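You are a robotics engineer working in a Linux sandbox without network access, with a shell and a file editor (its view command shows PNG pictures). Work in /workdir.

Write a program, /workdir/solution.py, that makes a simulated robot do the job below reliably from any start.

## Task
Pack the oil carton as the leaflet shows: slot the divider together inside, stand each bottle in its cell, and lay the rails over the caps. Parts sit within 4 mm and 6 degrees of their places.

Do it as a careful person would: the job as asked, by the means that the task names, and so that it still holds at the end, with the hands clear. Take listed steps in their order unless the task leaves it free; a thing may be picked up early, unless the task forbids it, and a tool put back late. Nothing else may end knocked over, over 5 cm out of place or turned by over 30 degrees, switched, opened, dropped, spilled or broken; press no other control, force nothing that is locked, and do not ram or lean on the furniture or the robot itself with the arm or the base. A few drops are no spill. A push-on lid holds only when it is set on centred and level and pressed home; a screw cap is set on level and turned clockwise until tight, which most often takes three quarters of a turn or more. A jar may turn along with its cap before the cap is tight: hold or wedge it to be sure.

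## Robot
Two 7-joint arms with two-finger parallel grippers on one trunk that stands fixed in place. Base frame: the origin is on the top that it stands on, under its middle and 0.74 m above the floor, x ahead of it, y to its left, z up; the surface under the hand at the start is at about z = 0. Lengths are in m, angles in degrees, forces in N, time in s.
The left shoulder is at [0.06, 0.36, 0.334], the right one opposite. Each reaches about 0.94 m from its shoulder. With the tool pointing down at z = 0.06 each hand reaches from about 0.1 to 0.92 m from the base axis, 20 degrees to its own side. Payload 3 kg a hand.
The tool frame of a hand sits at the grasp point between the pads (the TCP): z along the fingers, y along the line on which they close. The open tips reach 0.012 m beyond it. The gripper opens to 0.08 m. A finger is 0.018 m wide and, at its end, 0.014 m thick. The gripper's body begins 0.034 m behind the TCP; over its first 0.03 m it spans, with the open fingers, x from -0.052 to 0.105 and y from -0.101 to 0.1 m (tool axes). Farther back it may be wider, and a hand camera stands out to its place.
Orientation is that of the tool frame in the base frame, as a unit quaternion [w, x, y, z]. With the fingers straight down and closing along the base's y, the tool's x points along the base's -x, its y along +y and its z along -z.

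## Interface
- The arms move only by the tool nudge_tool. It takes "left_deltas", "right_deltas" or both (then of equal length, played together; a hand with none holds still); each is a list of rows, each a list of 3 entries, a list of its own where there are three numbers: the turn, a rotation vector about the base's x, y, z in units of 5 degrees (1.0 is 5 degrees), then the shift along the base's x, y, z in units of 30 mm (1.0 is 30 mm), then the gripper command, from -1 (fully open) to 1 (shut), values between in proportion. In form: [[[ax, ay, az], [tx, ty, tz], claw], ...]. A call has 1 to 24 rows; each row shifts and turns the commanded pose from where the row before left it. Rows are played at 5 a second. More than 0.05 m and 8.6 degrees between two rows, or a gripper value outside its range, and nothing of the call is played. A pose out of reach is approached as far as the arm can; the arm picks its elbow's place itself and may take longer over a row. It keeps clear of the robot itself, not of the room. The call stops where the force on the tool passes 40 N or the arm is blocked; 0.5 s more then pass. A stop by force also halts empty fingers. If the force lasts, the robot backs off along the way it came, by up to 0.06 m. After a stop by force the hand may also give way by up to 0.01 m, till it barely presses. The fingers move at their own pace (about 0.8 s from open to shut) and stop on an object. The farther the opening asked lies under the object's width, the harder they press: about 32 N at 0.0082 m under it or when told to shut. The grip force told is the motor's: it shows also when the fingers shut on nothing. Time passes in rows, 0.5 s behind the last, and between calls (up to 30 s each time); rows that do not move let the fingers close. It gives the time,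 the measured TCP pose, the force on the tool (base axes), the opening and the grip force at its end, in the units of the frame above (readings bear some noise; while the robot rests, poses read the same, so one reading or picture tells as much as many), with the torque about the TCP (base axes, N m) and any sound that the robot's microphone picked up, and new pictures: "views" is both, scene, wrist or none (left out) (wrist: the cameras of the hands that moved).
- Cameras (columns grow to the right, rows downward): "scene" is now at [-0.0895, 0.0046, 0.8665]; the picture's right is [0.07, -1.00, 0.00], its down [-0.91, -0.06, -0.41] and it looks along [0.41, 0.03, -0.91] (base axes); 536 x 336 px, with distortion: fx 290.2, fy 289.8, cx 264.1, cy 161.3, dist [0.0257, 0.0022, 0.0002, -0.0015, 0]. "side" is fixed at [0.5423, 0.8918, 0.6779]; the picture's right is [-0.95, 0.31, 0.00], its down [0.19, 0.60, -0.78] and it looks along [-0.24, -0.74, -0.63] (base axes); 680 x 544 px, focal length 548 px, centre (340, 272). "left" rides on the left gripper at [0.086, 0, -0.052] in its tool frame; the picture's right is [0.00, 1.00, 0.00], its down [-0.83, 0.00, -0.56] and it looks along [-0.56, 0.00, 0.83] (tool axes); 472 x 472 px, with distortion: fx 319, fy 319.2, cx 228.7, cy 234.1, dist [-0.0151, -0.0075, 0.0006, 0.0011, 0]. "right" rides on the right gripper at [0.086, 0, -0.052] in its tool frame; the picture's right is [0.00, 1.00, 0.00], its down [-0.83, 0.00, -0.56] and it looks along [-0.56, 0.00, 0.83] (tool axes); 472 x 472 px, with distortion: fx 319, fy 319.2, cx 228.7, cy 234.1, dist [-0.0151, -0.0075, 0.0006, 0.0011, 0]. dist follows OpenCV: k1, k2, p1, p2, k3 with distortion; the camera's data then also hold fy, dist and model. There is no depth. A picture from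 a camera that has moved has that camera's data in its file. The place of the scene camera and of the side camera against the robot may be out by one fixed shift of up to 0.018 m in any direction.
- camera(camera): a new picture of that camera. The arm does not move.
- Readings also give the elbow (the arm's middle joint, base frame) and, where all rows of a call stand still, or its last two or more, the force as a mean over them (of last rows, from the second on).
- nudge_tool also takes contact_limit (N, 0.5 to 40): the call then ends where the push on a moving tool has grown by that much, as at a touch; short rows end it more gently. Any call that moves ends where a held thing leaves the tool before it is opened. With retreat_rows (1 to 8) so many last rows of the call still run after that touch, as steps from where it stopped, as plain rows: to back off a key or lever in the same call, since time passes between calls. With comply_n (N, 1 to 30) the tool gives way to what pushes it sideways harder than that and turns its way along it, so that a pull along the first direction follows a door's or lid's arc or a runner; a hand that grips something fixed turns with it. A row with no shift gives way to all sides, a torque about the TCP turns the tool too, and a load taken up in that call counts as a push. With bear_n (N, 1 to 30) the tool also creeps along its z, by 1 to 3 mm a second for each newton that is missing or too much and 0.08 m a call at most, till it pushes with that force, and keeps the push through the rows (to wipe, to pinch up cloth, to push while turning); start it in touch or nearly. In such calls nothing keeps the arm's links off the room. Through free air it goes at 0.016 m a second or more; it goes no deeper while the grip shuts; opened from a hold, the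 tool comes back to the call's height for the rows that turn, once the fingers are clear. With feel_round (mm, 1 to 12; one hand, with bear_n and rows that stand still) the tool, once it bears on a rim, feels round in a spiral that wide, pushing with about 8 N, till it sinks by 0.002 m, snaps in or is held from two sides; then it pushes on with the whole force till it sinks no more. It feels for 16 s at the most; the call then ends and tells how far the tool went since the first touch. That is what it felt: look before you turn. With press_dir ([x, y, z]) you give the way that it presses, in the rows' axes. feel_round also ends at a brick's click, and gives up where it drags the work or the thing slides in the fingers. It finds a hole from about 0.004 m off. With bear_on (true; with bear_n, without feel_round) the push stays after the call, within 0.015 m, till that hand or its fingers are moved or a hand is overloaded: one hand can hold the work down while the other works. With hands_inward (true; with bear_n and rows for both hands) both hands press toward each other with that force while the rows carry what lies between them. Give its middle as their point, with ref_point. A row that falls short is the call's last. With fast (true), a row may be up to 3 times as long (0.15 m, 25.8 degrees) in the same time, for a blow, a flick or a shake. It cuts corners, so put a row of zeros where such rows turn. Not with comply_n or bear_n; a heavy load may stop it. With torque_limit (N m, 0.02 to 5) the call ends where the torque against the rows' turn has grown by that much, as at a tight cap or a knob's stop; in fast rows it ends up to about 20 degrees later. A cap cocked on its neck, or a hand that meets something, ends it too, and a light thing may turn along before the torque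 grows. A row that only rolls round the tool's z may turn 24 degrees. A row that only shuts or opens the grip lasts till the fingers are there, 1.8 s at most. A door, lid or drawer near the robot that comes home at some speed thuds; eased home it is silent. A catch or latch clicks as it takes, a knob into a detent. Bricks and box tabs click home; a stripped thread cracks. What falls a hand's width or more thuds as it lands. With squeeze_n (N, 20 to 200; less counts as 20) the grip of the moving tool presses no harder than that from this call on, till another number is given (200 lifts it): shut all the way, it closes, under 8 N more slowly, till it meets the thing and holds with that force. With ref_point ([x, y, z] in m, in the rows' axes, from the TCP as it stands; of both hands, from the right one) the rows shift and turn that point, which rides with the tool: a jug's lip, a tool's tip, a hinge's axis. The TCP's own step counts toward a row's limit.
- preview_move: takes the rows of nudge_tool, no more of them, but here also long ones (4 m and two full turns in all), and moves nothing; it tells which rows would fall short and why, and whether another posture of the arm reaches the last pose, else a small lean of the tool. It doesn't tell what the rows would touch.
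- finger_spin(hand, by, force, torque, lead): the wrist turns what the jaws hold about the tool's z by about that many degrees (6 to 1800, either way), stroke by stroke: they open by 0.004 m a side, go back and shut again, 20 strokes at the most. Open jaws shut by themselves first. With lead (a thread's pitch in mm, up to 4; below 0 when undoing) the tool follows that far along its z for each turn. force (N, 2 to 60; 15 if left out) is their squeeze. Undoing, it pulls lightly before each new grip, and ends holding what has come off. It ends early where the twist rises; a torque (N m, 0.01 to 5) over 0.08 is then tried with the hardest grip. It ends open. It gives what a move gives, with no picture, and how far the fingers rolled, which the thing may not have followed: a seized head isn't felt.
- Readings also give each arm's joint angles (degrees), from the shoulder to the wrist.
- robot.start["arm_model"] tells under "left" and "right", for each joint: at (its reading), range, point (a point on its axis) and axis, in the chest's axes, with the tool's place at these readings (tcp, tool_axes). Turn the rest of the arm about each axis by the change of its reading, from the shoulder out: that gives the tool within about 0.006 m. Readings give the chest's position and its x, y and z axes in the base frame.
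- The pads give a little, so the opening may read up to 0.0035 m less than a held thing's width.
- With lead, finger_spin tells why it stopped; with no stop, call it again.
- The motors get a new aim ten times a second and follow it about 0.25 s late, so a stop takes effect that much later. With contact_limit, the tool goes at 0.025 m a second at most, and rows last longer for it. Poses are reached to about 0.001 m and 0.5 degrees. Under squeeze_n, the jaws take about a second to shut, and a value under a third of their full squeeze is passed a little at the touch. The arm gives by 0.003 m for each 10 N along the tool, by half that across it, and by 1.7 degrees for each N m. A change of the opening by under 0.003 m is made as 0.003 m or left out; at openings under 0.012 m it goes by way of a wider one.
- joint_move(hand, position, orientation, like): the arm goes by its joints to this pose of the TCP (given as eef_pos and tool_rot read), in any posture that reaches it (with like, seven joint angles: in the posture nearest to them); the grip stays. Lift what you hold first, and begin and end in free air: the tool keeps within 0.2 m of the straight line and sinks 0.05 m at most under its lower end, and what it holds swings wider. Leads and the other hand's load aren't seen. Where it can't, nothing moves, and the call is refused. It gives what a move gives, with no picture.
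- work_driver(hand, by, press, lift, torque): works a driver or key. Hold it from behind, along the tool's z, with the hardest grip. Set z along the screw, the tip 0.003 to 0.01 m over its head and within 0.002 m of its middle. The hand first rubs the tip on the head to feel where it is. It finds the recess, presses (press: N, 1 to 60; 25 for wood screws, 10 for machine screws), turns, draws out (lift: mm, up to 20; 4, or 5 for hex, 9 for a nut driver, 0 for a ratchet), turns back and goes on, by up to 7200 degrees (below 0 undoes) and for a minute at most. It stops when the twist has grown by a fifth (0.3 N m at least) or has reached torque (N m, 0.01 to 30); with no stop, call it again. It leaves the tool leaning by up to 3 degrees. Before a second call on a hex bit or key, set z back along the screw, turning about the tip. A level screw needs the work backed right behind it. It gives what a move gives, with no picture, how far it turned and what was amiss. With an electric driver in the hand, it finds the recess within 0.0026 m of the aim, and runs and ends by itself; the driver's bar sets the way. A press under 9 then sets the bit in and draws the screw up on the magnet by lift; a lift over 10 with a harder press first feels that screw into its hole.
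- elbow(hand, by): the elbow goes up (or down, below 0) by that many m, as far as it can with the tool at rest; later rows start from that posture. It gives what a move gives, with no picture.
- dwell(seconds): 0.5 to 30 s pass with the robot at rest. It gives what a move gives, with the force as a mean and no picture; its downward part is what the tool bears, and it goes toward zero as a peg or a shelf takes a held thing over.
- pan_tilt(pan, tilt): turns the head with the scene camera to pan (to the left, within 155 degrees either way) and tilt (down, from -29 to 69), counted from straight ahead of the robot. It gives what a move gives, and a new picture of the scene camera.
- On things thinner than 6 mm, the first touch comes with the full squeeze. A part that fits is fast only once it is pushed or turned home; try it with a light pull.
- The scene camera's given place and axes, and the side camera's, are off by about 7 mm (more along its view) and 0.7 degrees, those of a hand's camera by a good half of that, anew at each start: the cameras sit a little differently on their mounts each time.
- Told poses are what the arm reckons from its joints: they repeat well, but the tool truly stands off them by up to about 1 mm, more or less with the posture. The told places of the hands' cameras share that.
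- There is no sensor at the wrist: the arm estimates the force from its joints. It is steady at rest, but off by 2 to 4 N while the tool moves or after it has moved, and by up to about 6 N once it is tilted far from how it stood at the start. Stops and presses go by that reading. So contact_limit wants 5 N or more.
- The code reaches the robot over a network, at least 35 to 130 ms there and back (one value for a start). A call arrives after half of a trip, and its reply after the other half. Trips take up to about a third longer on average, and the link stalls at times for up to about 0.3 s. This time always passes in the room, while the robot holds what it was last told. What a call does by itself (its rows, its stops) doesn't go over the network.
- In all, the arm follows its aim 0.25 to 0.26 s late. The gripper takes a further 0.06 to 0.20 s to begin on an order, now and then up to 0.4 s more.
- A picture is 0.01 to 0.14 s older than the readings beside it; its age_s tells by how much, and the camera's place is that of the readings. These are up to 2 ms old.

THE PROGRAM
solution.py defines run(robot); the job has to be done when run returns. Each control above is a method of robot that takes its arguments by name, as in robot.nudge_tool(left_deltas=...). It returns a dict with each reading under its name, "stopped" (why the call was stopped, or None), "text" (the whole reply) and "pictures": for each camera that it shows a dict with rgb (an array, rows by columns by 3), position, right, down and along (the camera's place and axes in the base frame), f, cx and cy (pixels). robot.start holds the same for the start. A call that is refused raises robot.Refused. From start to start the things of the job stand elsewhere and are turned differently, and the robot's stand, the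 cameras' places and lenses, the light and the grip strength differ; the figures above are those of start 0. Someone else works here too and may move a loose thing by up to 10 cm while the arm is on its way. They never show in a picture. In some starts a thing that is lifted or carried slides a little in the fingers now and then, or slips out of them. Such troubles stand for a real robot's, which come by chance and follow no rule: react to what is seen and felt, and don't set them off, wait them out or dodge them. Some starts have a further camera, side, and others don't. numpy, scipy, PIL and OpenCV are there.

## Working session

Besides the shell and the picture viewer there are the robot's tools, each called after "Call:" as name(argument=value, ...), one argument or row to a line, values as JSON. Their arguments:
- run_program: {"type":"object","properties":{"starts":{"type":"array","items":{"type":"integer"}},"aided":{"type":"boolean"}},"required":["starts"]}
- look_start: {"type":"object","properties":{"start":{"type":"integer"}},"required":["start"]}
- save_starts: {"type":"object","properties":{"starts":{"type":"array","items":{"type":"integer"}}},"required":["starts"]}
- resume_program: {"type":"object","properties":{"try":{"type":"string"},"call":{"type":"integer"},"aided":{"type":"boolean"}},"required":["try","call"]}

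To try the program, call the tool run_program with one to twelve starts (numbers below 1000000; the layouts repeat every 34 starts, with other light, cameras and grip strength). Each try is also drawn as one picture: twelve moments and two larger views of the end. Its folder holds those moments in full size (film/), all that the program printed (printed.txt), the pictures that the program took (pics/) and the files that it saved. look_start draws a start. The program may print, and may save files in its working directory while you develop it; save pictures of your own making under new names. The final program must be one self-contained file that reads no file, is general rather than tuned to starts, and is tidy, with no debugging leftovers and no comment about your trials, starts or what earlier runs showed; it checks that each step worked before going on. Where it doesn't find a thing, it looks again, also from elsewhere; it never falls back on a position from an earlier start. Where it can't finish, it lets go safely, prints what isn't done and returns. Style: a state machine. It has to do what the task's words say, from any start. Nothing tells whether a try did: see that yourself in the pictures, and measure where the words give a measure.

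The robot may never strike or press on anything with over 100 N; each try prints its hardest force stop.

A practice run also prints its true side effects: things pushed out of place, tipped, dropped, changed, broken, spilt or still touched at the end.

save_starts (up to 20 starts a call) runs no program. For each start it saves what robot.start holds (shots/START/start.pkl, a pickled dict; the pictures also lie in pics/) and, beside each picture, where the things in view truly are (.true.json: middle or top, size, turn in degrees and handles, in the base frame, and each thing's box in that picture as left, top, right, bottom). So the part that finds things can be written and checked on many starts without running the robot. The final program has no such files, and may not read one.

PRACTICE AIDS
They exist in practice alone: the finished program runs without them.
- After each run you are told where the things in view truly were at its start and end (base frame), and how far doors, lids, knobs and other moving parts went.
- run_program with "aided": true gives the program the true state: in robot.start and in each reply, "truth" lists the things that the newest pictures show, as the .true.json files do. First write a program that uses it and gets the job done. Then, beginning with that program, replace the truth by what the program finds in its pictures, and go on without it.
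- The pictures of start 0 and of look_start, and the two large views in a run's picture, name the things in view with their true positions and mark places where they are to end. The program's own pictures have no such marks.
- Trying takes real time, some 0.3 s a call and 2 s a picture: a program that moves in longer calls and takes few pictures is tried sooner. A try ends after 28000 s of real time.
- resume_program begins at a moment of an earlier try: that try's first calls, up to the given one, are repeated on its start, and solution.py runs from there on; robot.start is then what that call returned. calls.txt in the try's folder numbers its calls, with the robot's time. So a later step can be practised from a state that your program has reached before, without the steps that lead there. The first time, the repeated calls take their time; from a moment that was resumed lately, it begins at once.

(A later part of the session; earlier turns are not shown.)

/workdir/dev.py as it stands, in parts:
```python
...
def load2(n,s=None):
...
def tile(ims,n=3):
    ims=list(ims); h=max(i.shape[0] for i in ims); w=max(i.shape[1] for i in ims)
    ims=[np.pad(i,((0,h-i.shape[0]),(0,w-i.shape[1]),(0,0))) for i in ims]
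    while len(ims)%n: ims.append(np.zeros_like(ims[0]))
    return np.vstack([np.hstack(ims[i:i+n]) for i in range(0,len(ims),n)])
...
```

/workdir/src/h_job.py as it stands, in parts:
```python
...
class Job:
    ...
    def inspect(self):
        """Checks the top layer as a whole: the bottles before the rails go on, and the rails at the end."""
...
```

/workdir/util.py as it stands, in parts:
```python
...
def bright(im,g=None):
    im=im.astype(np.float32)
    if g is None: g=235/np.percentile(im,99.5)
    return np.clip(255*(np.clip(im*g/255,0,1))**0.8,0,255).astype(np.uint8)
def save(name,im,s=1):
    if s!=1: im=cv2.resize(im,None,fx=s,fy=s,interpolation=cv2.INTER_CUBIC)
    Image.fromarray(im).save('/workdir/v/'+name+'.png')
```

```bash
cd /workdir && cat src/c_find.py
```

```text
# ---------------------------------------------------------------- finding the parts

# How far a part may shift (x, y, z) and turn (about x, y, z) from where it is expected.
STANDING = (0.01, 0.01, 0, 0, 0, 0)
LYING = (0.02, 0.02, 0, 0, 0, 8)
PERCHED = (0.005, 0.005, 0.004, 3, 4, 3)
SLID = (0.003, 0.0004, 0.003, 0.3, 5, 0.4)
SWUNG = (0, 0.0004, 0, 0.3, 5, 0.4)


def ring(radius, z, count=24):
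    angles = np.linspace(0, 2 * np.pi, count, endpoint=False)
    return np.stack([radius * np.cos(angles), radius * np.sin(angles), np.full(count, z)], -1)


def box_corners(size):
    return lattice((-size[0] / 2, size[0] / 2), (-size[1] / 2, size[1] / 2), (0, size[2]))


def bottle_hull():
    return np.vstack([ring(BOTTLE_RADIUS, 0), ring(BOTTLE_RADIUS, BOTTLE_SHOULDER), ring(CAP_RADIUS, BOTTLE_HEIGHT)])


def arc(radius, z, angles):
    """Points and tangents on a level circle, in the order of the angles."""
    c, s = np.cos(angles), np.sin(angles)
    way = np.sign(angles[-1] - angles[0])
    return np.stack([radius * c, radius * s, z + 0 * c], -1), way * np.stack([-s, c, 0 * c], -1)


def joined(*curves):
    return tuple(np.vstack(part) for part in zip(*curves))


def cap_outline(eye):
    """Silhouette of the cap of a bottle that stands at the origin, seen from the point eye."""
    graze = np.arccos(min(1.0, CAP_RADIUS / np.hypot(*eye[:2])))
    facing = np.arctan2(eye[1], eye[0])
    angles = np.linspace(-np.pi, np.pi, 40, endpoint=False)
    top, bottom = BOTTLE_HEIGHT - 0.0006, BOTTLE_HEIGHT - CAP_HEIGHT + 0.0003
    rims = arc(CAP_RADIUS - 0.0003, np.where(np.abs(angles) < graze, bottom, top), facing + angles)
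    if graze < 1.2:
        return rims
    left, right = (CAP_RADIUS * np.array([np.cos(facing + a), np.sin(facing + a)]) for a in (-graze, graze))
    return joined(rims, segments([((*left, top), (*left, bottom)), ((*right, bottom), (*right, top))], 0.003, 0.003))


def body_outlines(view, tint, eye, pixels):
    """The near side of a bottle's body: the edges of its white label or, from steeply above, its shoulder."""
    facing = np.arctan2(eye[1], eye[0]) + np.linspace(-0.9, 0.9, 16)
    out = np.hypot(*eye[:2])
    if out > 1.8 * BOTTLE_RADIUS:
        yield Outline(view, view.whiteness, *joined(arc(BOTTLE_RADIUS, LABEL[0], facing), arc(BOTTLE_RADIUS, LABEL[1], facing[::-1])), pixels)
    else:
        yield Outline(view, tint, *arc(BOTTLE_RADIUS, BOTTLE_SHOULDER * (out < 1.1 * BOTTLE_RADIUS), facing), pixels, 0.015)


def rail_outline(width):
    corners = np.array([(1, 1, 2), (-1, 1, 2), (-1, -1, 2), (1, -1, 2)]) * (RAIL[0], width, RAIL[2]) / 2
    lines = list(zip(corners, np.roll(corners, -1, 0)))
    return joined(segments(lines[0::2], 0.006, 0.004), segments(lines[1::2], 0.002, 0.004))


def fit_part(views, kind, frame, spread, radii, held=False):
    """Fits the frame of a bottle or a rail. A held one shifts and turns in the tool's axes, and a held rail gives a little."""
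    pivot = views[0].tool if held else frame
    local = inverse(pivot) @ frame
    loose = np.flatnonzero(spread)
    tints = [view.tint("card" if kind == "rail" else kind) for view in views]

    def frame_at(x):
        move = np.zeros(6)
        move[loose] = x
        return pivot @ pose(move[:3], turn(move[3:])) @ local

    def outlines(x):
        for view, tint in zip(views, tints):
            def pixels(at, points, view=view):
                return view.project(apply(frame_at(at), points))
            eye = apply(inverse(frame_at(x)), view.camera[:3, 3])
            if kind == "rail":
                yield Outline(view, tint, *rail_outline(view.opening + PAD_GIVE if held else RAIL[1]), pixels, 0.025)
            else:
                yield Outline(view, tint, *cap_outline(eye), pixels, 0.025)
                if held:
                    yield from body_outlines(view, tint, eye, pixels)

    fit = fit_outlines(outlines, np.zeros(len(loose)), np.array(spread)[loose], radii)
    return Fit(frame_at(fit.x), fit.sigma, fit.support, fit.seen)


def fit_held(view, kind, in_hand, spread):
    """Fits, in the tool frame, a held bottle or rail that may have slid and turned between the pads."""
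    def fit_from(depth, pitch, radii):
        start = view.tool @ pose((0, 0, depth), turn([0, pitch, 0])) @ in_hand
        return fit_part([view], kind, start, spread, radii, held=True)

    fits = [fit_from(0, 0, (3, 2, 2)), fit_from(0, 0, (14, 8, 4, 2, 2))]
    if max(fit.support for fit in fits) < 0.85:
        fits += [fit_from(*start, (10, 5, 3, 2)) for start in lattice((0, 0.006), range(-24, 25, 6))]
    best = max(fits, key=lambda fit: fit.support * fit.seen + 0.05 * (fit is fits[0]))
    return inverse(view.tool) @ best.x, best.support


def find_bottles(views, plan, z=0.0):
    """Upright bottles that stand at height z, as (colour, frame), the surest first."""
    radius = np.hypot(*plan.kernel(0.017))
    disc, rim = radius < 0.0095, (radius > 0.0125) & (radius < 0.016)
    found = []
    for colour in COLOURS:
        total, count = np.zeros((2,) + plan.x.shape)
        for view in views:
            top, shown = plan.lay(view, view.tint(colour), z + BOTTLE_HEIGHT)
            shoulder, _ = plan.lay(view, view.tint(colour), z + BOTTLE_SHOULDER + 0.005)
            score = np.minimum(plan.mean(top, disc) - 0.5 * np.maximum(plan.mean(top, rim), 0), 5 * plan.mean(shoulder, disc))
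            shown = plan.mean(shown, radius < 0.013) > 0.99
            total, count = total + score * shown, count + shown
        score = total / np.maximum(count, 1)
        for at in plan.peaks(score, 0.4, 0.03, 6):
            place = np.array([plan.x[at], plan.y[at]])
            seeing = [view for view in views if view.sees(np.r_[place, z + BOTTLE_HEIGHT])] or views
            fits = [fit_part([view], colour, pose((*place, z)), STANDING, (4, 2, 2)) for view in seeing]
            frames = [fit.x for fit in fits if fit.support > 0.6]
            if len(frames) >= len(fits) / 2:
                found.append((score[at] + len(frames) / len(fits), colour, np.mean(frames, axis=0)))
    return [item[1:] for item in sorted(found, key=lambda item: -item[0])]


def best_turned(plan, yaws, score_at, floor, apart, most):
    """Spots at which a template scores best, over the given yaws."""
    best, best_yaw = np.full(plan.x.shape, -np.inf), np.zeros(plan.x.shape)
    for yaw in yaws:
        score = score_at(yaw)
        best_yaw[score > best] = yaw
        best = np.maximum(best, score)
    return [(np.array([plan.x[at], plan.y[at], best_yaw[at]]), best[at]) for at in plan.peaks(best, floor, apart, most)]


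def blend(plan, views, feature, z):
    """Mean of a feature over the views at height z, and where any of them shows the grid."""
    laid = [plan.lay(view, feature(view), z) for view in views]
    count = sum(shown.astype(np.float32) for _, shown in laid)
    return sum(values * shown for values, shown in laid) / np.maximum(count, 1), count > 0


def inside(u, v, length, width):
    return (np.abs(u) < length / 2) & (np.abs(v) < width / 2)


def find_carton(views, plan):
    """The best fit of the carton's outline among the large brown or dark patches."""
    spots = []
    for feature in (View.brown, View.solid):
        patches, shown = blend(plan, views, feature, CARTON[2] * 0.8)
        patches = np.where(shown, patches, 0.5)

        def score_at(yaw):
            u, v = plan.kernel(0.16, yaw)
            body = inside(u, v, *CARTON[:2])
            return plan.mean(patches, body) - plan.mean(patches, inside(u, v, *CARTON[:2] + 0.04) & ~body)

        spots += [spot for spot, _ in best_turned(plan, range(0, 180, 5), score_at, 0.25, 0.03, 4)]
    fits = []
    for spot in spots:
        seeing = [view for view in views if view.sees(apply(spot_pose(spot), box_corners(CARTON))).mean() > 0.45]
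        if seeing:
            fit = fit_carton(seeing, spot, (24, 16, 10, 6, 3), (0.03, 0.03, 10))
            fit.support = np.mean([fit_carton([view], fit.x).support for view in seeing])
            fits.append(fit)
    return max(fits, key=lambda fit: fit.support, default=None)


def cleared(view, image, hulls):
    """The image with nothing left where the convex bodies show."""
    mask = np.ones_like(image)
    for hull in hulls:
        view.hide(hull, mask)
    return image * mask


def find_rails(views, plan, known):
    """Frames of rails that lie on the table, away from the known things' hulls, the surest first."""
    card, shown = blend(plan, views, lambda v: cleared(v, np.clip(v.tint("card") / 0.6, 0, 1) * v.brown(), known), RAIL[2])
    card = np.where(shown, card, 0.5)

    def score_at(yaw):
        u, v = plan.kernel(0.115, yaw)
        top = inside(u, v, *RAIL[:2] - 0.003)
        halo = inside(u, v, *RAIL[:2] + 0.03) & ~inside(u, v, *RAIL[:2] + 0.008)
        return plan.mean(card, top) - plan.mean(card, halo)

    found = []
    for spot, score in best_turned(plan, range(0, 180, 3), score_at, 0.5, 0.04, 6):
        seeing = [view for view in views if view.sees(apply(spot_pose(spot), box_corners(RAIL))).mean() > 0.45]
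        if seeing:
            fit = fit_part(seeing, "rail", spot_pose(spot), LYING, (10, 6, 3, 2))
            if score + fit.support > 1.35:
                found.append(fit.x)
    return found


def find_rack(views, plan, known):
    """Rough spot of the rack: brown strips beside grey ones, away from the known things' hulls."""
    brown, _ = blend(plan, views, lambda view: cleared(view, view.brown(), known), 0.04)
    solid, _ = blend(plan, views, lambda view: cleared(view, view.solid(), known), 0.04)

    def score_at(yaw):
        u, v = plan.kernel(0.17, yaw)
        long, short = inside(u, v - 0.052, 0.205, 0.05), inside(u, v + 0.03, 0.144, 0.1)
        halo = inside(u, v, 0.25, 0.21) & ~inside(u, v - 0.052, 0.215, 0.07) & ~inside(u, v, 0.16, 0.18)
        return np.minimum(plan.mean(brown, long), plan.mean(solid, short)) - plan.mean(solid, halo)

    found = best_turned(plan, range(-180, 180, 6), score_at, 0.4, 0.1, 1)
    return found[0][0] if found else None


def flute_scores(view, kind, frames, reach, masked=True):
    """How well the flutes on a strip's top edge match the picture.

    The flutes are a wave with a crest at the strip's middle. Rows of the result belong to
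    the frames, columns to lengthwise shifts of up to reach.
    """
    n, r = round(STRIP_LENGTH[kind] / 2 / FLUTE_STEP), round(reach / FLUTE_STEP)
    period = round(FLUTE_PITCH[kind] / FLUTE_STEP) | 1
    x = np.arange(-n - r - period, n + r + period + 1) * FLUTE_STEP
    crests = frames[:, :3] @ (*FLUTE_CREST, STRIP_HEIGHT, 1)
    pixels = view.project(crests[:, None] + x[:, None] * frames[:, None, :3, 0])
    light = sample(view.log_light, pixels)
    seen = np.float32(cv2.blur(sample(view.free if masked else np.ones_like(view.free), pixels), (period, 1)) > 0.99)
    ripple = cv2.blur(light - cv2.blur(light, (period, 1)), (3, 1)) * seen
    ripple /= np.sqrt(cv2.blur(ripple ** 2, (period, 1)) + 0.08 ** 2)
    x = np.arange(-n, n + 1) * FLUTE_STEP
    fluted = np.float32([np.abs(x[:, None] - TOP_SLOTS[kind]).min(1, initial=1) > 0.005])
    wave = fluted * np.float32(np.cos(2 * np.pi * x / FLUTE_PITCH[kind]))
    score = 2 * cv2.filter2D(ripple, -1, wave) - 0.4 * cv2.filter2D(seen, -1, fluted)
    return score[:, n + period:-n - period] / fluted.sum()


def moved_frames(frame, moves):
    """The strip's frame after moves (lengthwise, sideways, up, pitch, yaw) about the middle of its top edge."""
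    steps = np.tile(np.eye(4), (len(moves), 1, 1))
    steps[:, :3, :3] = turn(np.c_[np.zeros(len(moves)), moves[:, 3:]])
    steps[:, :3, 3] = moves[:, :3] + STRIP_HEIGHT * (UP - steps[:, :3, 2])
    return frame @ steps


def fit_strip(view, kind, frame, reach, masked=True):
    """The strip's frame within reach (lengthwise, sideways, up, pitch, yaw) of the given one, and its score."""
    steps = np.array([0.0007, 0.001, 0.8, 0.5])
    counts = np.ceil(np.array(reach[1:]) / steps)
    move = np.zeros(4)
    for _ in range(5):
        moves = move + lattice(*(np.arange(-c, c + 1) for c in counts)) * steps
        frames = moved_frames(frame, np.insert(moves, 0, 0, axis=1))
        scores = flute_scores(view, kind, frames, reach[0], masked)
        rows, best = np.arange(len(moves)), scores[:, 1:-1].argmax(1) + 1
        shift, rise = summit(*(scores[rows, best + k] for k in (-1, 0, 1)))
        i = (scores[rows, best] + rise).argmax()
        move, counts, steps = moves[i], np.minimum(counts, 2), steps / 2
    return frames[i] @ pose(((best[i] + shift[i] - scores.shape[1] // 2) * FLUTE_STEP, 0, 0)), scores[i, best[i]] + rise[i]


def track_strip(reference, start, view, kind, guess):
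    """A held strip's frame in the tool, and the match, by comparing its top edge with how it showed at start."""
    x = np.arange(-STRIP_LENGTH[kind] / 2 - 0.001, STRIP_LENGTH[kind] / 2 + 0.001, FLUTE_STEP)
    edge = np.stack(np.broadcast_arrays(x, np.array([[-0.0008], [0.0], [0.0008]]), STRIP_HEIGHT), -1)

    def ripples(seen_by, frames):
        pixels = seen_by.project(edge.reshape(-1, 3) @ frames[:, :3, :3].swapaxes(1, 2) + frames[:, None, :3, 3],
                                 camera_mount(seen_by.eye.error)).reshape(-1, len(x), 2)
        light = sample(seen_by.log_light, pixels)
        seen = cv2.blur(sample(np.ones_like(seen_by.log_light), pixels), (15, 1)) > 0.99
        return ((light - cv2.blur(light, (15, 1))) * seen).reshape(len(frames), -1), seen.reshape(len(frames), -1)

    template, known = ripples(reference, start[None])
    kept = known.reshape(3, -1).any(0)
    x, edge, template = x[kept], edge[:, kept], template.reshape(3, -1)[:, kept].ravel()
    steps, counts, move = np.array([0.0012, 0.0015, 1.5]), (10, 6, 8), np.zeros(3)
    for _ in range(7):
        moves = move + lattice(*(np.arange(-c, c + 1) for c in counts)) * steps
        frames = moved_frames(guess, np.insert(moves, (1, 3), 0, axis=1))
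        values, seen = ripples(view, frames)
        match = values @ template / np.sqrt((values ** 2).sum(1) * ((seen + 0.2 * ~seen) @ template ** 2) + 1e-9)
        move, steps, counts = moves[match.argmax()], steps / 2, (2, 3, 3)
    return frames[match.argmax()], match.max()


def summit(before, peak, after):
    """Place and extra height of the top of the parabola through three values."""
    slope = (after - before) / 2
    place = np.clip(-slope / np.minimum(before - 2 * peak + after, -1e-9), -1, 1)
    return place, slope * place / 2


def rack_frame(spot, index):
    return spot_pose(spot, RACK_TOP - STRIP_HEIGHT) @ pose((0, (index - 2) * RACK_PITCH, 0))


def fit_rack(view, spot, indices, reach=0.04, turn_reach=14):
    """The rack's spot from the strips that stand in it, and how clearly they show."""
    step = 0.0007
    r, pitch = round(reach / step), round(RACK_PITCH / step)
    best = (-np.inf, spot)
    for yaw in spot[2] + np.arange(-turn_reach, turn_reach + 0.1, 0.7):
        total = 0
        for kind in {RACK_ORDER[i] for i in indices}:
            rows = [(i - 2) * pitch for i in indices if RACK_ORDER[i] == kind]
            frames = np.tile(rack_frame((*spot[:2], yaw), 2), (max(rows) - min(rows) + 2 * r + 1, 1, 1))
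            frames[:, :3, 3] += np.arange(min(rows) - r, max(rows) + r + 1)[:, None] * step * frames[0, :3, 1]
            scores = flute_scores(view, kind, frames, reach)
            total = total + sum(scores[row - min(rows):][:2 * r + 1] for row in rows) / len(indices)
        j, i = np.unravel_index(total.argmax(), total.shape)
        if total[j, i] > best[0]:
            centre = apply(spot_pose((*spot[:2], yaw)), ((i - total.shape[1] // 2) * FLUTE_STEP, (j - r) * step, 0))
            best = (total[j, i], np.r_[centre[:2], yaw])
    return best[1], best[0]


def leaflet_frame(foot):
    """Frame at the middle of the leaflet's foot: x up its face, z out of it."""
    return pose((*foot, 0), turn([0, -LEAFLET_LEAN, 0]))


def find_leaflet(views):
    """Middle of the leaflet's foot, from its three by three brown drawings on white."""
    plan = Plan((0.40, -0.45), (0.66, 0.45), 0.005)
    feet = np.stack([plan.x, plan.y, 0 * plan.x], -1)[..., None, :]

    def brownness(places):
        points = feet + apply(leaflet_frame((0, 0)), [(u, y, 0) for u, y in places])
        total = count = 0
        for view in views:
            pixels = view.project(points)
            shown = sample(view.free, pixels)
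            total, count = total + (sample(cv2.blur(view.brown(), (15, 15)), pixels) * shown).sum(-1), count + shown.sum(-1)
        return total / (count + 2)

    rows, columns = (0.052, 0.137, 0.22), (-0.135, 0, 0.135)
    gaps = list(itertools.product(rows, (-0.2, -0.068, 0.068, 0.2))) + list(itertools.product((0.005, 0.1), columns))
    score = brownness(itertools.product(rows, columns)) - brownness(gaps)
    at = np.unravel_index(score.argmax(), score.shape)
    return np.array([plan.x[at], plan.y[at]])
```

```bash
cd /workdir && cat src/b_view.py
```

```text
# ---------------------------------------------------------------- pictures

@dataclass
class Eye:
    """What has been learnt about one wrist camera."""
    error: np.ndarray = field(default_factory=lambda: np.zeros(6))
    white: np.ndarray = field(default_factory=lambda: np.full(3, 64.0))


class View:
    """A wrist camera's picture together with the pose of the tool that carried it."""

    def __init__(self, picture, eye, tool, opening):
        self.raw = picture["rgb"]
        self.focal = np.array([picture["f"], picture.get("fy", picture["f"])])
        self.centre = np.array([picture["cx"], picture["cy"]])
        self.distortion = picture.get("dist", (0, 0, 0, 0, 0))
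        self.eye, self.tool, self.opening = eye, tool, opening

    @cached_property
    def free(self):
        """1 at the pixels that neither the fingers nor the picture's border take up."""
        mask = np.zeros(self.raw.shape[:2], np.float32)
        mask[2:-2, 2:-2] = 1
        for side in (-1, 1):
            for part in finger_hulls(self.opening, side):
                self.hide(apply(self.tool, part), mask)
        return mask

    @property
    def camera(self):
        return self.tool @ camera_mount(self.eye.error)

    def project(self, points, camera=None):
        local = apply(inverse(self.camera if camera is None else camera), points)
        depth = np.maximum(local[..., 2], 1e-3)
        x, y = np.clip(local[..., 0] / depth, -1.6, 1.6), np.clip(local[..., 1] / depth, -1.6, 1.6)
        k1, k2, p1, p2 = self.distortion[:4]
        r = x * x + y * y
        scale = 1 + r * (k1 + r * k2)
        bent = np.stack([x * scale + 2 * p1 * x * y + p2 * (r + 2 * x * x),
                         y * scale + 2 * p2 * x * y + p1 * (r + 2 * y * y)], -1)
        return bent * self.focal + self.centre

    def hide(self, points, mask=None):
        """Marks the pixels behind a convex body as not to be used."""
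        mask = self.free if mask is None else mask
        hull = cv2.convexHull(np.round(self.project(points)).astype(np.int32))
        cv2.fillConvexPoly(mask, hull, 0)
        cv2.polylines(mask, [hull], True, 0, 7)

    def without(self, hulls):
        """The same view with the convex bodies hidden."""
        view = copy.copy(self)
        view.free = self.free.copy()
        for hull in hulls:
            view.hide(hull)
        return view

    def colours(self, blur=0.0):
        rgb = (self.raw / self.eye.white).astype(np.float32)
        return cv2.GaussianBlur(rgb, (0, 0), blur) if blur else rgb

    @cached_property
    def log_light(self):
        return np.log(self.colours(0.7).mean(-1) + 0.1)

    @cached_property
    def not_blue(self):
        """Falls from card to the table, and is flat within the card and on brighter things."""
        return -np.clip(self.colours()[..., 2], 0.35, 0.85)

    @cached_property
    def not_table(self):
        return self.tint("card") + np.minimum(self.not_blue, -0.45)

    @cached_property
    def whiteness(self):
        return self.colours().min(-1)

    def tint(self, name):
        return self.colours() @ np.float32(TINTS[name])

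    def brown(self):
        """1 where the picture has the hue of brown card, however dark."""
        r, _, b = np.moveaxis(self.colours(1.0), -1, 0)
        return np.clip(((r - b) / (r + b + 0.05) - 0.08) / 0.12, 0, 1)

    def solid(self):
        """1 where the picture shows brown card or something much darker than the table."""
        return np.maximum(self.brown(), np.clip((0.75 - self.colours(1.0).mean(-1)) / 0.25, 0, 1))

    def sees(self, points):
        return sample(self.free, self.project(points)) > 0.99


def sample(image, pixels):
    """Bilinear values of an image at pixel positions of any shape; 0 outside."""
    flat = np.float32(pixels).reshape(-1, 2)
    padded = np.zeros((len(flat) // 1024 + 1, 1024, 2), np.float32)
    padded.reshape(-1, 2)[:len(flat)] = flat
    values = cv2.remap(image, padded, None, cv2.INTER_LINEAR)
    return values.reshape((-1,) + image.shape[2:])[:len(flat)].reshape(pixels.shape[:-1] + image.shape[2:])


def finger_hulls(opening, side):
    """Corners, in the tool frame, of the pad and the shank of one finger."""
    def slices(rows):
        return np.array([(x, side * (opening / 2 + y), z)
                         for z, inner, outer, half in rows for y in (inner, outer) for x in (-half, half)])
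    return (slices([(0.0105, -0.001, 0.010, 0.0095), (-0.007, -0.001, 0.010, 0.0095)]),
            slices([(-0.005, 0.004, 0.011, 0.0095), (-0.022, 0.011, 0.024, 0.012), (-0.034, 0.011, 0.025, 0.013)]))


class Plan:
    """A level grid on which pictures are laid out as seen from straight above."""

    def __init__(self, low, high, step):
        self.low, self.step = np.array(low[:2], float), step
        self.x, self.y = np.meshgrid(np.arange(low[0], high[0], step), np.arange(low[1], high[1], step))

    @classmethod
    def around(cls, centre, reach, step):
        return cls(np.array(centre[:2]) - reach, np.array(centre[:2]) + reach, step)

    def lay(self, view, image, z):
        """The image's values where the grid, at height z, shows in the view; and where it does show."""
        pixels = view.project(np.stack([self.x, self.y, np.full_like(self.x, z)], -1))
        return sample(image, pixels), sample(view.free, pixels) > 0.99

    def kernel(self, reach, yaw=0.0):
        """Lengthwise and crosswise coordinates of a filter kernel turned by yaw."""
        n = int(reach / self.step) + 1
        x, y = np.meshgrid(np.arange(-n, n + 1) * self.step, np.arange(-n, n + 1) * self.step)
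        c, s = np.cos(np.radians(yaw)), np.sin(np.radians(yaw))
        return c * x + s * y, c * y - s * x

    @staticmethod
    def mean(values, where):
        return cv2.filter2D(np.float32(values), -1, np.float32(where / where.sum()), borderType=cv2.BORDER_CONSTANT)

    def peaks(self, score, floor, apart, most):
        """Grid indices of the highest scores over floor that lie well apart."""
        score, found = score.copy(), []
        while len(found) < most:
            at = np.unravel_index(score.argmax(), score.shape)
            if score[at] < floor:
                break
            found.append(at)
            score[np.hypot(self.x - self.x[at], self.y - self.y[at]) < apart] = -np.inf
        return found


# ---------------------------------------------------------------- fitting outlines to edges

@dataclass
class Outline:
    """Points on a model's edges, running anticlockwise as the camera sees them.

    pixels(x, points) projects them for the parameters x. The image is higher inside than outside.
    """
    view: View
    image: np.ndarray
    points: np.ndarray
    tangents: np.ndarray
    pixels: callable
    least_step: float = 0.04
    masked: bool = True
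    noise: float = 1.0


@dataclass
class Fit:
    x: np.ndarray
    sigma: np.ndarray
    support: float
    seen: float


def segments(corners, spacing, trim=0.0):
    """Points and tangents along the lines from corners[i][0] to corners[i][1]."""
    points, tangents = [], []
    for a, b in np.asarray(corners, float):
        length = np.linalg.norm(b - a)
        along = np.linspace(trim, length - trim, max(3, round(length / spacing)))[:, None]
        points.append(a + along * (b - a) / length)
        tangents.append(np.tile((b - a) / length, (len(along), 1)))
    return np.vstack(points), np.vstack(tangents)


def find_edges(outline, x, radius):
    """For each outline point, the steepest fall of the image within radius pixels along its normal."""
    pixels = outline.pixels(x, outline.points)
    along = unit(outline.pixels(x, outline.points + 1e-4 * outline.tangents) - pixels)
    normals = np.stack([-along[:, 1], along[:, 0]], -1)
    offsets = np.arange(-radius - 2.5, radius + 2.6, 0.5)
    line = pixels[:, None] + offsets[:, None] * normals[:, None]
    profile = np.mean([sample(outline.image, line + k * along[:, None]) for k in (-2, -1, 0, 1, 2)], axis=0)
    slope = -2 * gaussian_filter1d(profile, 1.4, axis=1, order=1)[:, 4:-4]
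    offsets = offsets[4:-4]
    best = (slope * (1 - 0.4 * (offsets / (radius + 0.5)) ** 2))[:, 1:-1].argmax(1) + 1
    before, peak, after = (slope[np.arange(len(best)), best + k] for k in (-1, 0, 1))
    bend = np.minimum(before - 2 * peak + after, -1e-9)
    edges = pixels + (offsets[best] + 0.5 * np.clip(0.5 * (before - after) / bend, -1, 1))[:, None] * normals
    shown = outline.view.free if outline.masked else np.ones_like(outline.image)
    ends = [edges + 2 * normals, edges - 2 * normals, pixels + 4 * normals, pixels - 4 * normals]
    seen = (sample(shown, np.array(ends)) > 0.99).all(0)
    return edges, normals, seen, seen & (peak > outline.least_step)


def fit_outlines(outlines_at, start, spread, radii):
    """Robust fit of the parameters, which are expected within about spread of start."""
    start, spread = np.array(start, float), np.array(spread, float)
    x = start.copy()
    for radius in radii:
        outlines = list(outlines_at(x))
        edges, normals, seen, found = map(np.concatenate, zip(*(find_edges(o, x, radius) for o in outlines)))
        noise = np.concatenate([np.full(len(o.points), o.noise) for o in outlines])

        def misses(at):
            return ((np.vstack([o.pixels(at, o.points) for o in outlines]) - edges) * normals).sum(1)

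        miss = misses(x)
        slopes = np.stack([misses(x + 1e-3 * step) - miss for step in np.diag(spread)], 1) / 1e-3
        move = np.zeros(len(x))
        for scale in np.geomspace(radius, max(0.4, radius / 5), 6):
            weights = found / (1 + ((miss + slopes @ move) / scale) ** 2) ** 2 / (noise * max(1, scale)) ** 2
            normal = slopes.T @ (weights[:, None] * slopes) + np.eye(len(x))
            move = -np.linalg.solve(normal, slopes.T @ (weights * miss) + (x - start) / spread)
        x = x + move * spread
    close = found & (np.abs(misses(x)) < 1.0)
    return Fit(x, np.sqrt(np.diag(np.linalg.inv(normal))) * spread, close.sum() / max(seen.sum(), 1), seen.mean())


def carton_outline(view, spot, pixels):
    """The carton's silhouette: its rim, or its foot where a wall shows from outside. Edge-on walls are left out."""
    eye = apply(inverse(spot_pose(spot)), view.camera[:3, 3])
    corners = np.array([(1, 1, 0), (-1, 1, 0), (-1, -1, 0), (1, -1, 0)]) * CARTON / 2
    for ends in np.stack([corners, np.roll(corners, -1, 0)], 1):
        middle = ends.mean(0)
        outside = (eye - middle) @ unit(middle)
        if outside < 0.001:
            yield Outline(view, view.not_blue, *segments([ends + CARTON[2] * UP], 0.005, 0.004), pixels)
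        elif outside > 0.012:
            yield Outline(view, view.not_table, *segments([ends], 0.005, 0.004), pixels, noise=2.5)


def fit_carton(views, spot, radii=(8, 4, 2, 2), spread=(0.02, 0.02, 8)):
    """Fits the carton's spot, allowing for a small error in the cameras' height."""
    def outlines(x):
        return [o for view in views for o in carton_outline(
            view, x[:3], lambda at, points, v=view: v.project(apply(spot_pose(at[:3], at[3]), points)))]
    fit = fit_outlines(outlines, (*spot, 0), (*spread, 0.0004), radii)
    return Fit(fit.x[:3], fit.sigma[:3], fit.support, fit.seen)


def pad_outline(opening):
    """Visible edges of the two dark finger pads, in the tool frame."""
    y = opening / 2
    path = [(0.00888, y + 0.001, 0.0096), (0.00888, y + 0.00934, 0.0096), (0.00888, y + 0.00936, -0.00593),
            (0.00888, y + 0.00792, -0.00593), (-0.00768, y + 0.00792, -0.00593), (-0.00768, y, -0.00593)]
    lines = np.array([(path[i + 1], path[i]) for i in (0, 1, 3, 4)])
    return segments(np.vstack([lines, lines[:, ::-1] * (1, -1, 1)]), 0.001, trim=0.0018)


def pad_sighting(view):
    return Outline(view, -view.colours()[..., 1], *pad_outline(view.opening), masked=False, noise=2.0,
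                   pixels=lambda at, points: view.project(points, camera_mount(at[:6])))


def calibrate_on_pads(eye, views):
    """Finds the camera's place on its mount from where the open pads show."""
    shifts = np.array(list(itertools.product(np.arange(-0.016, 0.017, 0.001), repeat=3)))
    score = np.zeros(len(shifts))
    drawn = camera_mount(np.zeros(6))
    for view in views:
        points, tangents = (part[::3] for part in pad_outline(view.opening))
        along = unit(view.project(points + 1e-4 * tangents, drawn) - view.project(points, drawn))
        outward = 3.5 * np.stack([-along[:, 1], along[:, 0]], -1)
        pixels = view.project(points - shifts[:, None], drawn)
        light = np.log(view.colours(1.5)[..., 1] + 0.1)
        score += np.clip(sample(light, pixels + outward) - sample(light, pixels - outward), -0.3, 0.5).mean(1)
    start = np.r_[shifts[score.argmax()], 0, 0, 0]
    eye.error = fit_outlines(lambda x: [pad_sighting(v) for v in views], start, MOUNT_SPREAD, (6, 3, 2)).x


def calibrate_on_carton(eye, views, spot):
    """Fits the camera's mount to its pads and to the carton as seen from several poses."""
    def carton(x, i):
        def pixels(at, points):
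            camera = shifted(views[i].tool @ camera_mount(at[:6]), at[9 + 3 * i:12 + 3 * i])
            return views[i].project(apply(spot_pose(at[6:9]), points), camera)
        return carton_outline(views[i], x[6:9], pixels)

    start = np.r_[eye.error, fit_carton(views, spot, (12, 8, 5)).x, np.zeros(3 * len(views))]
    spread = MOUNT_SPREAD + (0.02, 0.02, 5) + (0.0003,) * 3 * len(views)
    fit = fit_outlines(lambda x: [o for i, v in enumerate(views) for o in [pad_sighting(v), *carton(x, i)]],
                       start, spread, (8, 5, 3, 2, 2))
    eye.error = fit.x[:6]
    return fit
```

```bash
cd /workdir && python ev.py 12; ls runs/012_start103 runs/012_start103/film; grep -n "" runs/012_start116/out.txt | sed -n '/v11[0-9] plan rail/,$p' | cut -c1-220 | head -70
```

```text
103 v9:survey:bbbbgggglloooorrrsss v102:aside:orange v106:held:orange[0.85, -2.14, 0.12, 1.29]

108 v9:survey:bbbbgggglloooorrrrsss v77:noroute v78:held:green[1.0, 3.36, 1.72, -2.58] v78:stop(green touch) v116:held:rail[0.58, 0.0, 0.0, 0.0] v117:PUT_BACK v118:held:rail[0.59, 0.0, 0.0, 0.0] v119:sight:rail[0.45, -1.97, 0.34] v119:SURVEY v137:held:rail[0.97, 1.54, -4.0, -4.53] v138:SURVEY v145:held:rail[0.97, 2.62, -6.33, -6.96] v146:SURVEY v153:held:rail[0.96, 2.61, -8.23, -8.63] v155:held:rail[0.98, 2.57, -8.36, -8.55] v156:held:rail[1.0, 2.95, -7.55, -8.64]

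110 v9:survey:bbbbgggglloooorrrsss

113 v9:survey:bbbbgggglloooorrrsss v33:stop(short joint_move {'stopped': 'stopped (right hand): the force on the tool passed its limit at 40 N (the reading) v33:stop(short joint_move {'stopped': 'stopped (right hand): the force on the tool passed its limit at 46 N (the reading) v33:stop(short joint_move {'stopped': 'stopped (right hand): the force on the tool passed its limit at 40 N (the reading) v69:aside:green v92:stop(green nudge_tool {'stopped': 'stopped in row 4 (left hand): the held thing left the tool; the commanded pose is) v92:LOST green [373.9 125.8 168.1] 0.0 v94:SURVEY v138:aside:rail v142:held:rail[0.98, -1.27, -5.62, 5.5] v146:held:rail[0.51, 0.89, -0.18, 0.03] v147:SURVEY v154:held:rail[0.51, -0.18, -0.39, -0.41] v155:SURVEY v162:held:rail[0.59, 1.7, -0.64, -0.95] v163:SURVEY v170:held:rail[0.65, 2.53, -0.51, -0.82] v171:SURVEY v178:held:rail[0.54, 3.07, -0.63, -0.89] v179:SURVEY v186:held:rail[0.59, 3.11, -0.42, -0.92] v187:SURVEY v193:PUT_BACK v194:held:rail[0.94, 3.91, -0.23, -0.78] v198:held:rail[0.63, -0.09, -0.39, -0.11] v199:SURVEY v206:held:rail[0.65, 1.47, -6.94, -4.68] v207:SURVEY v214:held:rail[0.59, 1.54, -6.75, -4.72] v215:SURVEY v215:stop(rail touch)

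115 v9:survey:bbbbgggglloooorrrsss v68:stop(green nudge_tool {'stopped': 'stopped in row 5 (left hand): the held thing left the tool; the commanded pose is) v68:LOST green [320.8 5.9 205.1] 0.0 v70:SURVEY v124:stop(rail nudge_tool {'stopped': 'stopped in row 7 (left hand): the held thing left the tool; the commanded pose is) v124:LOST rail [ 164.7 -155.8 162.5] 0.0113 v126:SURVEY v150:held:rail[0.69, 0.0, 0.0, 0.0] v151:SURVEY v166:held:rail[0.7, 0.24, -0.95, -4.45] v167:held:rail[0.7, 0.06, -1.15, -4.54] v168:held:rail[0.71, 0.26, 0.47, -5.29] v174:SURVEY v220:PUT_BACK v226:SURVEY v242:stop(rail touch)

116 v9:survey:bbbbgggglloooorrrsss v54:aside:blue v110:held:rail[0.69, 0.0, 0.0, 0.0] v115:held:rail[0.63, 0.0, 0.0, 0.0] v116:held:rail[0.56, 0.0, 0.0, 0.0] v125:BADLY SEATED rail v125:NO PLAN rail 1 v125:SURVEY v131:NO PLAN rail 1 v131:SURVEY v137:NO PLAN rail 1 v137:SURVEY v143:NO PLAN rail 1 v143:SURVEY v149:NO PLAN rail 1 v149:SURVEY v155:NO PLAN rail 1 v155:SURVEY v161:NO PLAN rail 1 v161:SURVEY v167:NO PLAN rail 1 v167:SURVEY v173:NO PLAN rail 1 v173:SURVEY

117 v9:survey:bbbbgggglloooorrrsss v37:stop(short touch) v75:stop(green nudge_tool {'stopped': 'stopped in row 4 (right hand): the held thing left the tool; the commanded pose i) v75:LOST green [329.6 -51.7 167.2] 0.0 v77:SURVEY v103:aside:orange v119:stop(orange nudge_tool {'stopped': 'stopped in row 4 (right hand): the held thing left the tool; the commanded pose i) v119:LOST orange [ 424.3 -224.9 173.4] 0.0 v121:SURVEY v149:held:rail[0.86, 4.6, -5.62, -13.15] v150:SURVEY v157:held:rail[0.98, 5.83, -8.64, -17.56] v158:SURVEY v165:held:rail[0.95, 6.47, -11.4, -20.51] v166:SURVEY v173:held:rail[0.94, 9.52, -15.42, -28.23] v174:SURVEY v181:held:rail[0.98, 10.94, -18.62, -29.14] v183:held:rail[0.84, 11.25, -19.53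, -28.87] v184:SURVEY v190:PUT_BACK v191:held:rail[1.0, 11.72, -20.11, -28.74] v196:PUT_BACK v207:held:rail[0.91, 0.55, -1.8, -1.82] v208:SURVEY v215:held:rail[1.0, 0.53, -1.78, -1.77] v216:SURVEY v223:held:rail[0.94, 2.17, -2.63, -7.08] v224:SURVEY v231:held:rail[0.94, 2.27, -2.75, -7.37] v232:SURVEY v232:stop(rail touch)

118 v9:survey:bbbbgggglloooorrrsss v42:stop(blue nudge_tool {'stopped': 'stopped in row 4 (left hand): the held thing left the tool; the commanded pose is) v42:LOST blue [431.9 87.3 166.7] 0.0 v44:SURVEY v107:aside:orange v121:held:rail[0.63, 0.0, 0.0, 0.0] v127:held:rail[0.58, 0.0, 0.0, 0.0]

119 v9:survey:bbbbgggglloooorrrsss v31:stop(short touch) v32:held:short[0.91, -1.68, 0.69, 1.15] v120:held:rail[0.63, 0.0, 0.0, 0.0] v121:held:rail[1.0, -0.03, -2.33, -0.16]

120 v9:survey:bbbbgggglloooorrrsss v116:held:rail[1.0, 11.62, -25.59, -27.97] v118:held:rail[0.98, 11.92, -25.39, -29.09] v120:held:rail[0.91, 11.95, -25.42, -29.14] v121:SURVEY v128:held:rail[0.98, 11.95, -25.5, -29.03] v130:held:rail[1.0, 11.95, -25.6, -28.89] v132:held:rail[0.96, 11.98, -25.59, -29.01] v133:held:rail[1.0, 11.65, -25.05, -28.94]

121 v9:survey:bbbbgggglloooorrrsss v99:noroute v114:held:rail[0.67, 0.0, 0.0, 0.0]

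122 v9:survey:bbbbgggglloooorrrrsss v77:stop(green touch) v98:aside:orange v113:held:rail[0.87, 0.25, 1.6, -0.08] v122:sight:rail[0.51, -4.8, 0.32] v122:SURVEY v141:PUT_BACK

runs/012_start103:
calls.txt
dev.pkl
film
film.png
out.txt
pics
printed.txt
solution.py

runs/012_start103/film:
00_0s.png
01_26s.png
02_61s.png
03_87s.png
04_112s.png
05_143s.png
06_190s.png
07_242s.png
08_301s.png
09_376s.png
10_495s.png
11_605s.png
265:#422 v111 plan rail left 7.4 hold 0 [ 344.42 -285.45] [57. 40. 11. 82. -2. 67. 35.] slot
266:#425 v112 sight rail 1.0 [-0.88  1.19  0.  ] [ 0.    0.   -0.04]
267:#427 v113 sight rail 1.0 [ 0.06 -0.67  0.  ] [0.   0.   0.25]
268:#430 v113 grip [-0.18  0.12  0.37] 0.0297
269:#434 v114 -- INSERT
270:#435 v115 shifts [0.03 0.27 0.08] 0.63
271:#435 v115 held 0.63 [0. 0. 0.] [0. 0. 0.] 29.7
272:#435 v115 carton True [-0.01  0.02  0.01] 1.0 [-0.02  0.02  0.01] 1.0 [0.33 0.09 0.13]
273:#439 v116 shifts [0.04 0.12 0.15] 0.56
274:#439 v116 held 0.56 [0. 0. 0.] [0. 0. 0.] 29.7
275:#439 v116 at seat [0.07 0.52 0.92] [ 0.24 -0.08  0.13]
276:#443 v117 carton True [ 0.15 -0.07 -0.01] 0.99 [ 0.15 -0.07 -0.01] 0.99 [0.09 0.09 0.08]
277:#443 v117 sight rail 1.0 [-0.38  0.39  0.55] [ 0.2   0.39 -0.05]
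278:#443 v117 -- CHOOSE
279:#443 v117 plan rail left 9.8 hold 19 [235.27 633.65] [-36. -14.  -7. 159. -26.  48. -41.] slot
280:#446 v118 sight rail 1.0 [-0.46  0.46  0.  ] [ 0.    0.   -0.35]
281:#448 v119 sight rail 1.0 [-0.98 -0.03  0.  ] [0.   0.   0.02]
282:#451 v119 grip [0.48 0.47 0.28] 0.0287
283:#455 v120 -- INSERT
284:#456 v121 shifts [0.05 0.07 0.37] 0.84
285:#456 v121 held 0.84 [0. 0. 0.] [0. 0. 0.] 28.7
286:#456 v121 carton False [ 0.   -0.09 -0.02] 1.0 [ 0.01 -0.41 -0.04] 1.0 [20.    4.46  7.81]
287:#458 v122 overlook (array([-0.31,  0.26, -0.01]), np.float64(0.82))
288:#460 v122 -- INSERT
289:#461 v123 shifts [0.05 0.02 0.45] 0.94
290:#461 v123 held 0.94 [0. 0. 0.] [0. 0. 0.] 28.7
291:#461 v123 carton True [ 0.   -0.1  -0.02] 1.0 [ 0.   -0.36 -0.03] 1.0 [20.    4.45  7.81]
292:#465 v124 shifts [0.26 0.13 2.13] 0.97
293:#465 v124 held 1.0 [-0.04 -0.04  0.96] [0.01 0.19 0.06] 28.3
294:#465 v124 at seat [ 0.48 -0.28  2.21] [ 0.02  0.18 -0.03]
295:#469 v125 carton True [-0.08  0.1   0.07] 0.92 [-0.08  0.14  0.07] 0.92 [0.11 0.42 0.1 ]
296:#469 v125 sight rail 1.0 [ 3.52 -0.07 -4.8 ] [0.38 0.19 0.26]
297:#469 v125 BADLY SEATED
298:#469 v125 -- CHOOSE
299:#469 v125 NO PLAN rail 1
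300:#469 v125 -- SURVEY
301:#483 v131 find_carton (array([261.59, 171.73,  90.78]), np.float64(0.9))
302:#483 v131 -- LOCATE
303:#483 v131 survey [261.59 171.73  90.78] [357.63 394.82   9.2 ] [0.47 0.14] r
304:#483 v131 -- CHOOSE
305:#483 v131 NO PLAN rail 1
306:#483 v131 -- SURVEY
307:#497 v137 find_carton (array([261.69, 172.29,  90.74]), np.float64(0.94))
308:#497 v137 -- LOCATE
309:#497 v137 survey [261.69 172.29  90.74] [357.63 394.82   9.2 ] [0.47 0.14] r
310:#497 v137 -- CHOOSE
311:#497 v137 NO PLAN rail 1
312:#497 v137 -- SURVEY
313:#511 v143 find_carton (array([261.39, 171.83,  90.79]), np.float64(0.91))
314:#511 v143 -- LOCATE
315:#511 v143 survey [261.39 171.83  90.79] [357.63 394.82   9.2 ] [0.47 0.14] rr
316:#511 v143 -- CHOOSE
317:#511 v143 NO PLAN rail 1
318:#511 v143 -- SURVEY
319:#525 v149 find_carton (array([261.61, 172.12,  90.79]), np.float64(0.94))
320:#525 v149 -- LOCATE
321:#525 v149 survey [261.61 172.12  90.79] [357.63 394.82   9.2 ] [0.47 0.14] r
322:#525 v149 -- CHOOSE
323:#525 v149 NO PLAN rail 1
324:#525 v149 -- SURVEY
325:#539 v155 find_carton (array([261.43, 171.39,  90.76]), np.float64(0.88))
326:#539 v155 -- LOCATE
327:#539 v155 survey [261.43 171.39  90.76] [357.63 394.82   9.2 ] [0.47 0.14] rr
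328:#539 v155 -- CHOOSE
329:#539 v155 NO PLAN rail 1
330:#539 v155 -- SURVEY
331:#553 v161 find_carton (array([261.53, 171.78,  90.78]), np.float64(0.86))
332:#553 v161 -- LOCATE
333:#553 v161 survey [261.53 171.78  90.78] [357.63 394.82   9.2 ] [0.47 0.14] rr
334:#553 v161 -- CHOOSE
```

```bash
cd /workdir && export OMP_NUM_THREADS=1 && cat > t1.py <<'E'
from dev import *
V,D=load2(12,116)
ims=[]
for i in (118,119,120,121,122,123,124,125,127):
    v=V[i]; im=bright(v.raw).copy(); cv2.putText(im,str(i),(5,20),0,0.7,(255,255,0),2); ims.append(im)
save('a',tile(ims,3)) if False else None
import inspect,util; print(inspect.getsource(util.save))
E
python t1.py; cat util.py | head -40
```

```text
def save(name,im,s=1):
    if s!=1: im=cv2.resize(im,None,fx=s,fy=s,interpolation=cv2.INTER_CUBIC)
    Image.fromarray(im).save('/workdir/v/'+name+'.png')

import pickle, json, numpy as np, cv2
from PIL import Image
def st(i): return pickle.load(open(f'/workdir/shots/{i}/start.pkl','rb'))
def tr(i): return json.load(open(f'/workdir/shots/{i}/pics/000_scene.true.json'))['things']
def bright(im,g=None):
    im=im.astype(np.float32)
    if g is None: g=235/np.percentile(im,99.5)
    return np.clip(255*(np.clip(im*g/255,0,1))**0.8,0,255).astype(np.uint8)
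def save(name,im,s=1):
    if s!=1: im=cv2.resize(im,None,fx=s,fy=s,interpolation=cv2.INTER_CUBIC)
    Image.fromarray(im).save('/workdir/v/'+name+'.png')
```

View /workdir/runs/012_start116/film.png

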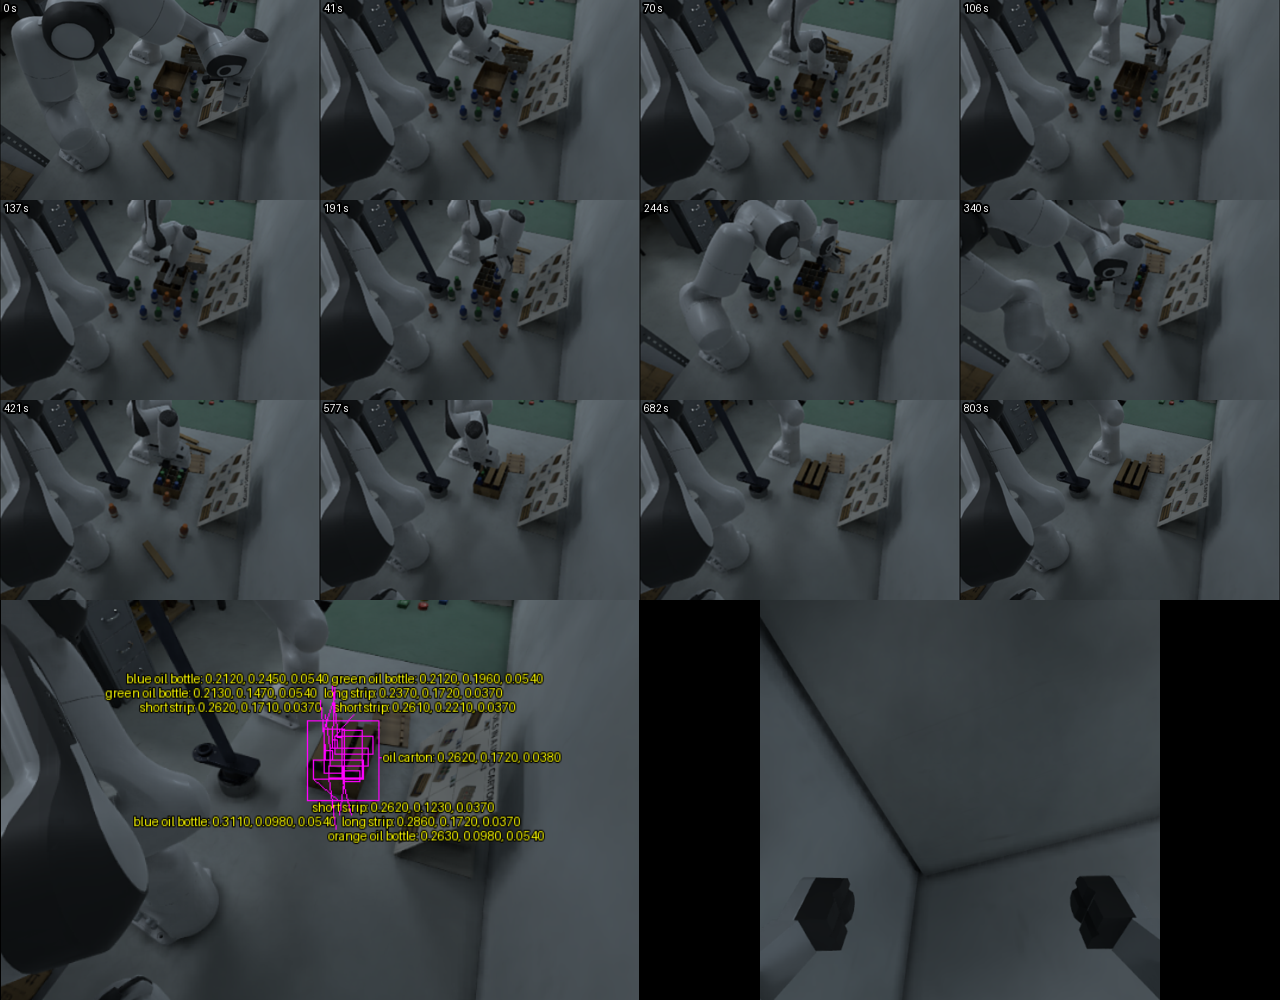

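```bash
cd /workdir && export OMP_NUM_THREADS=1 && cat > t1.py <<'E'
from dev import *
V,D=load2(12,116)
ims=[]
for i in (118,119,120,121,122,123,124,125,127):
    v=V[i]; im=bright(v.raw).copy(); cv2.putText(im,str(i),(5,20),0,0.7,(255,255,0),2); ims.append(im)
save('a',tile(ims,3))
E
python t1.py
```

```text
(no output)
```

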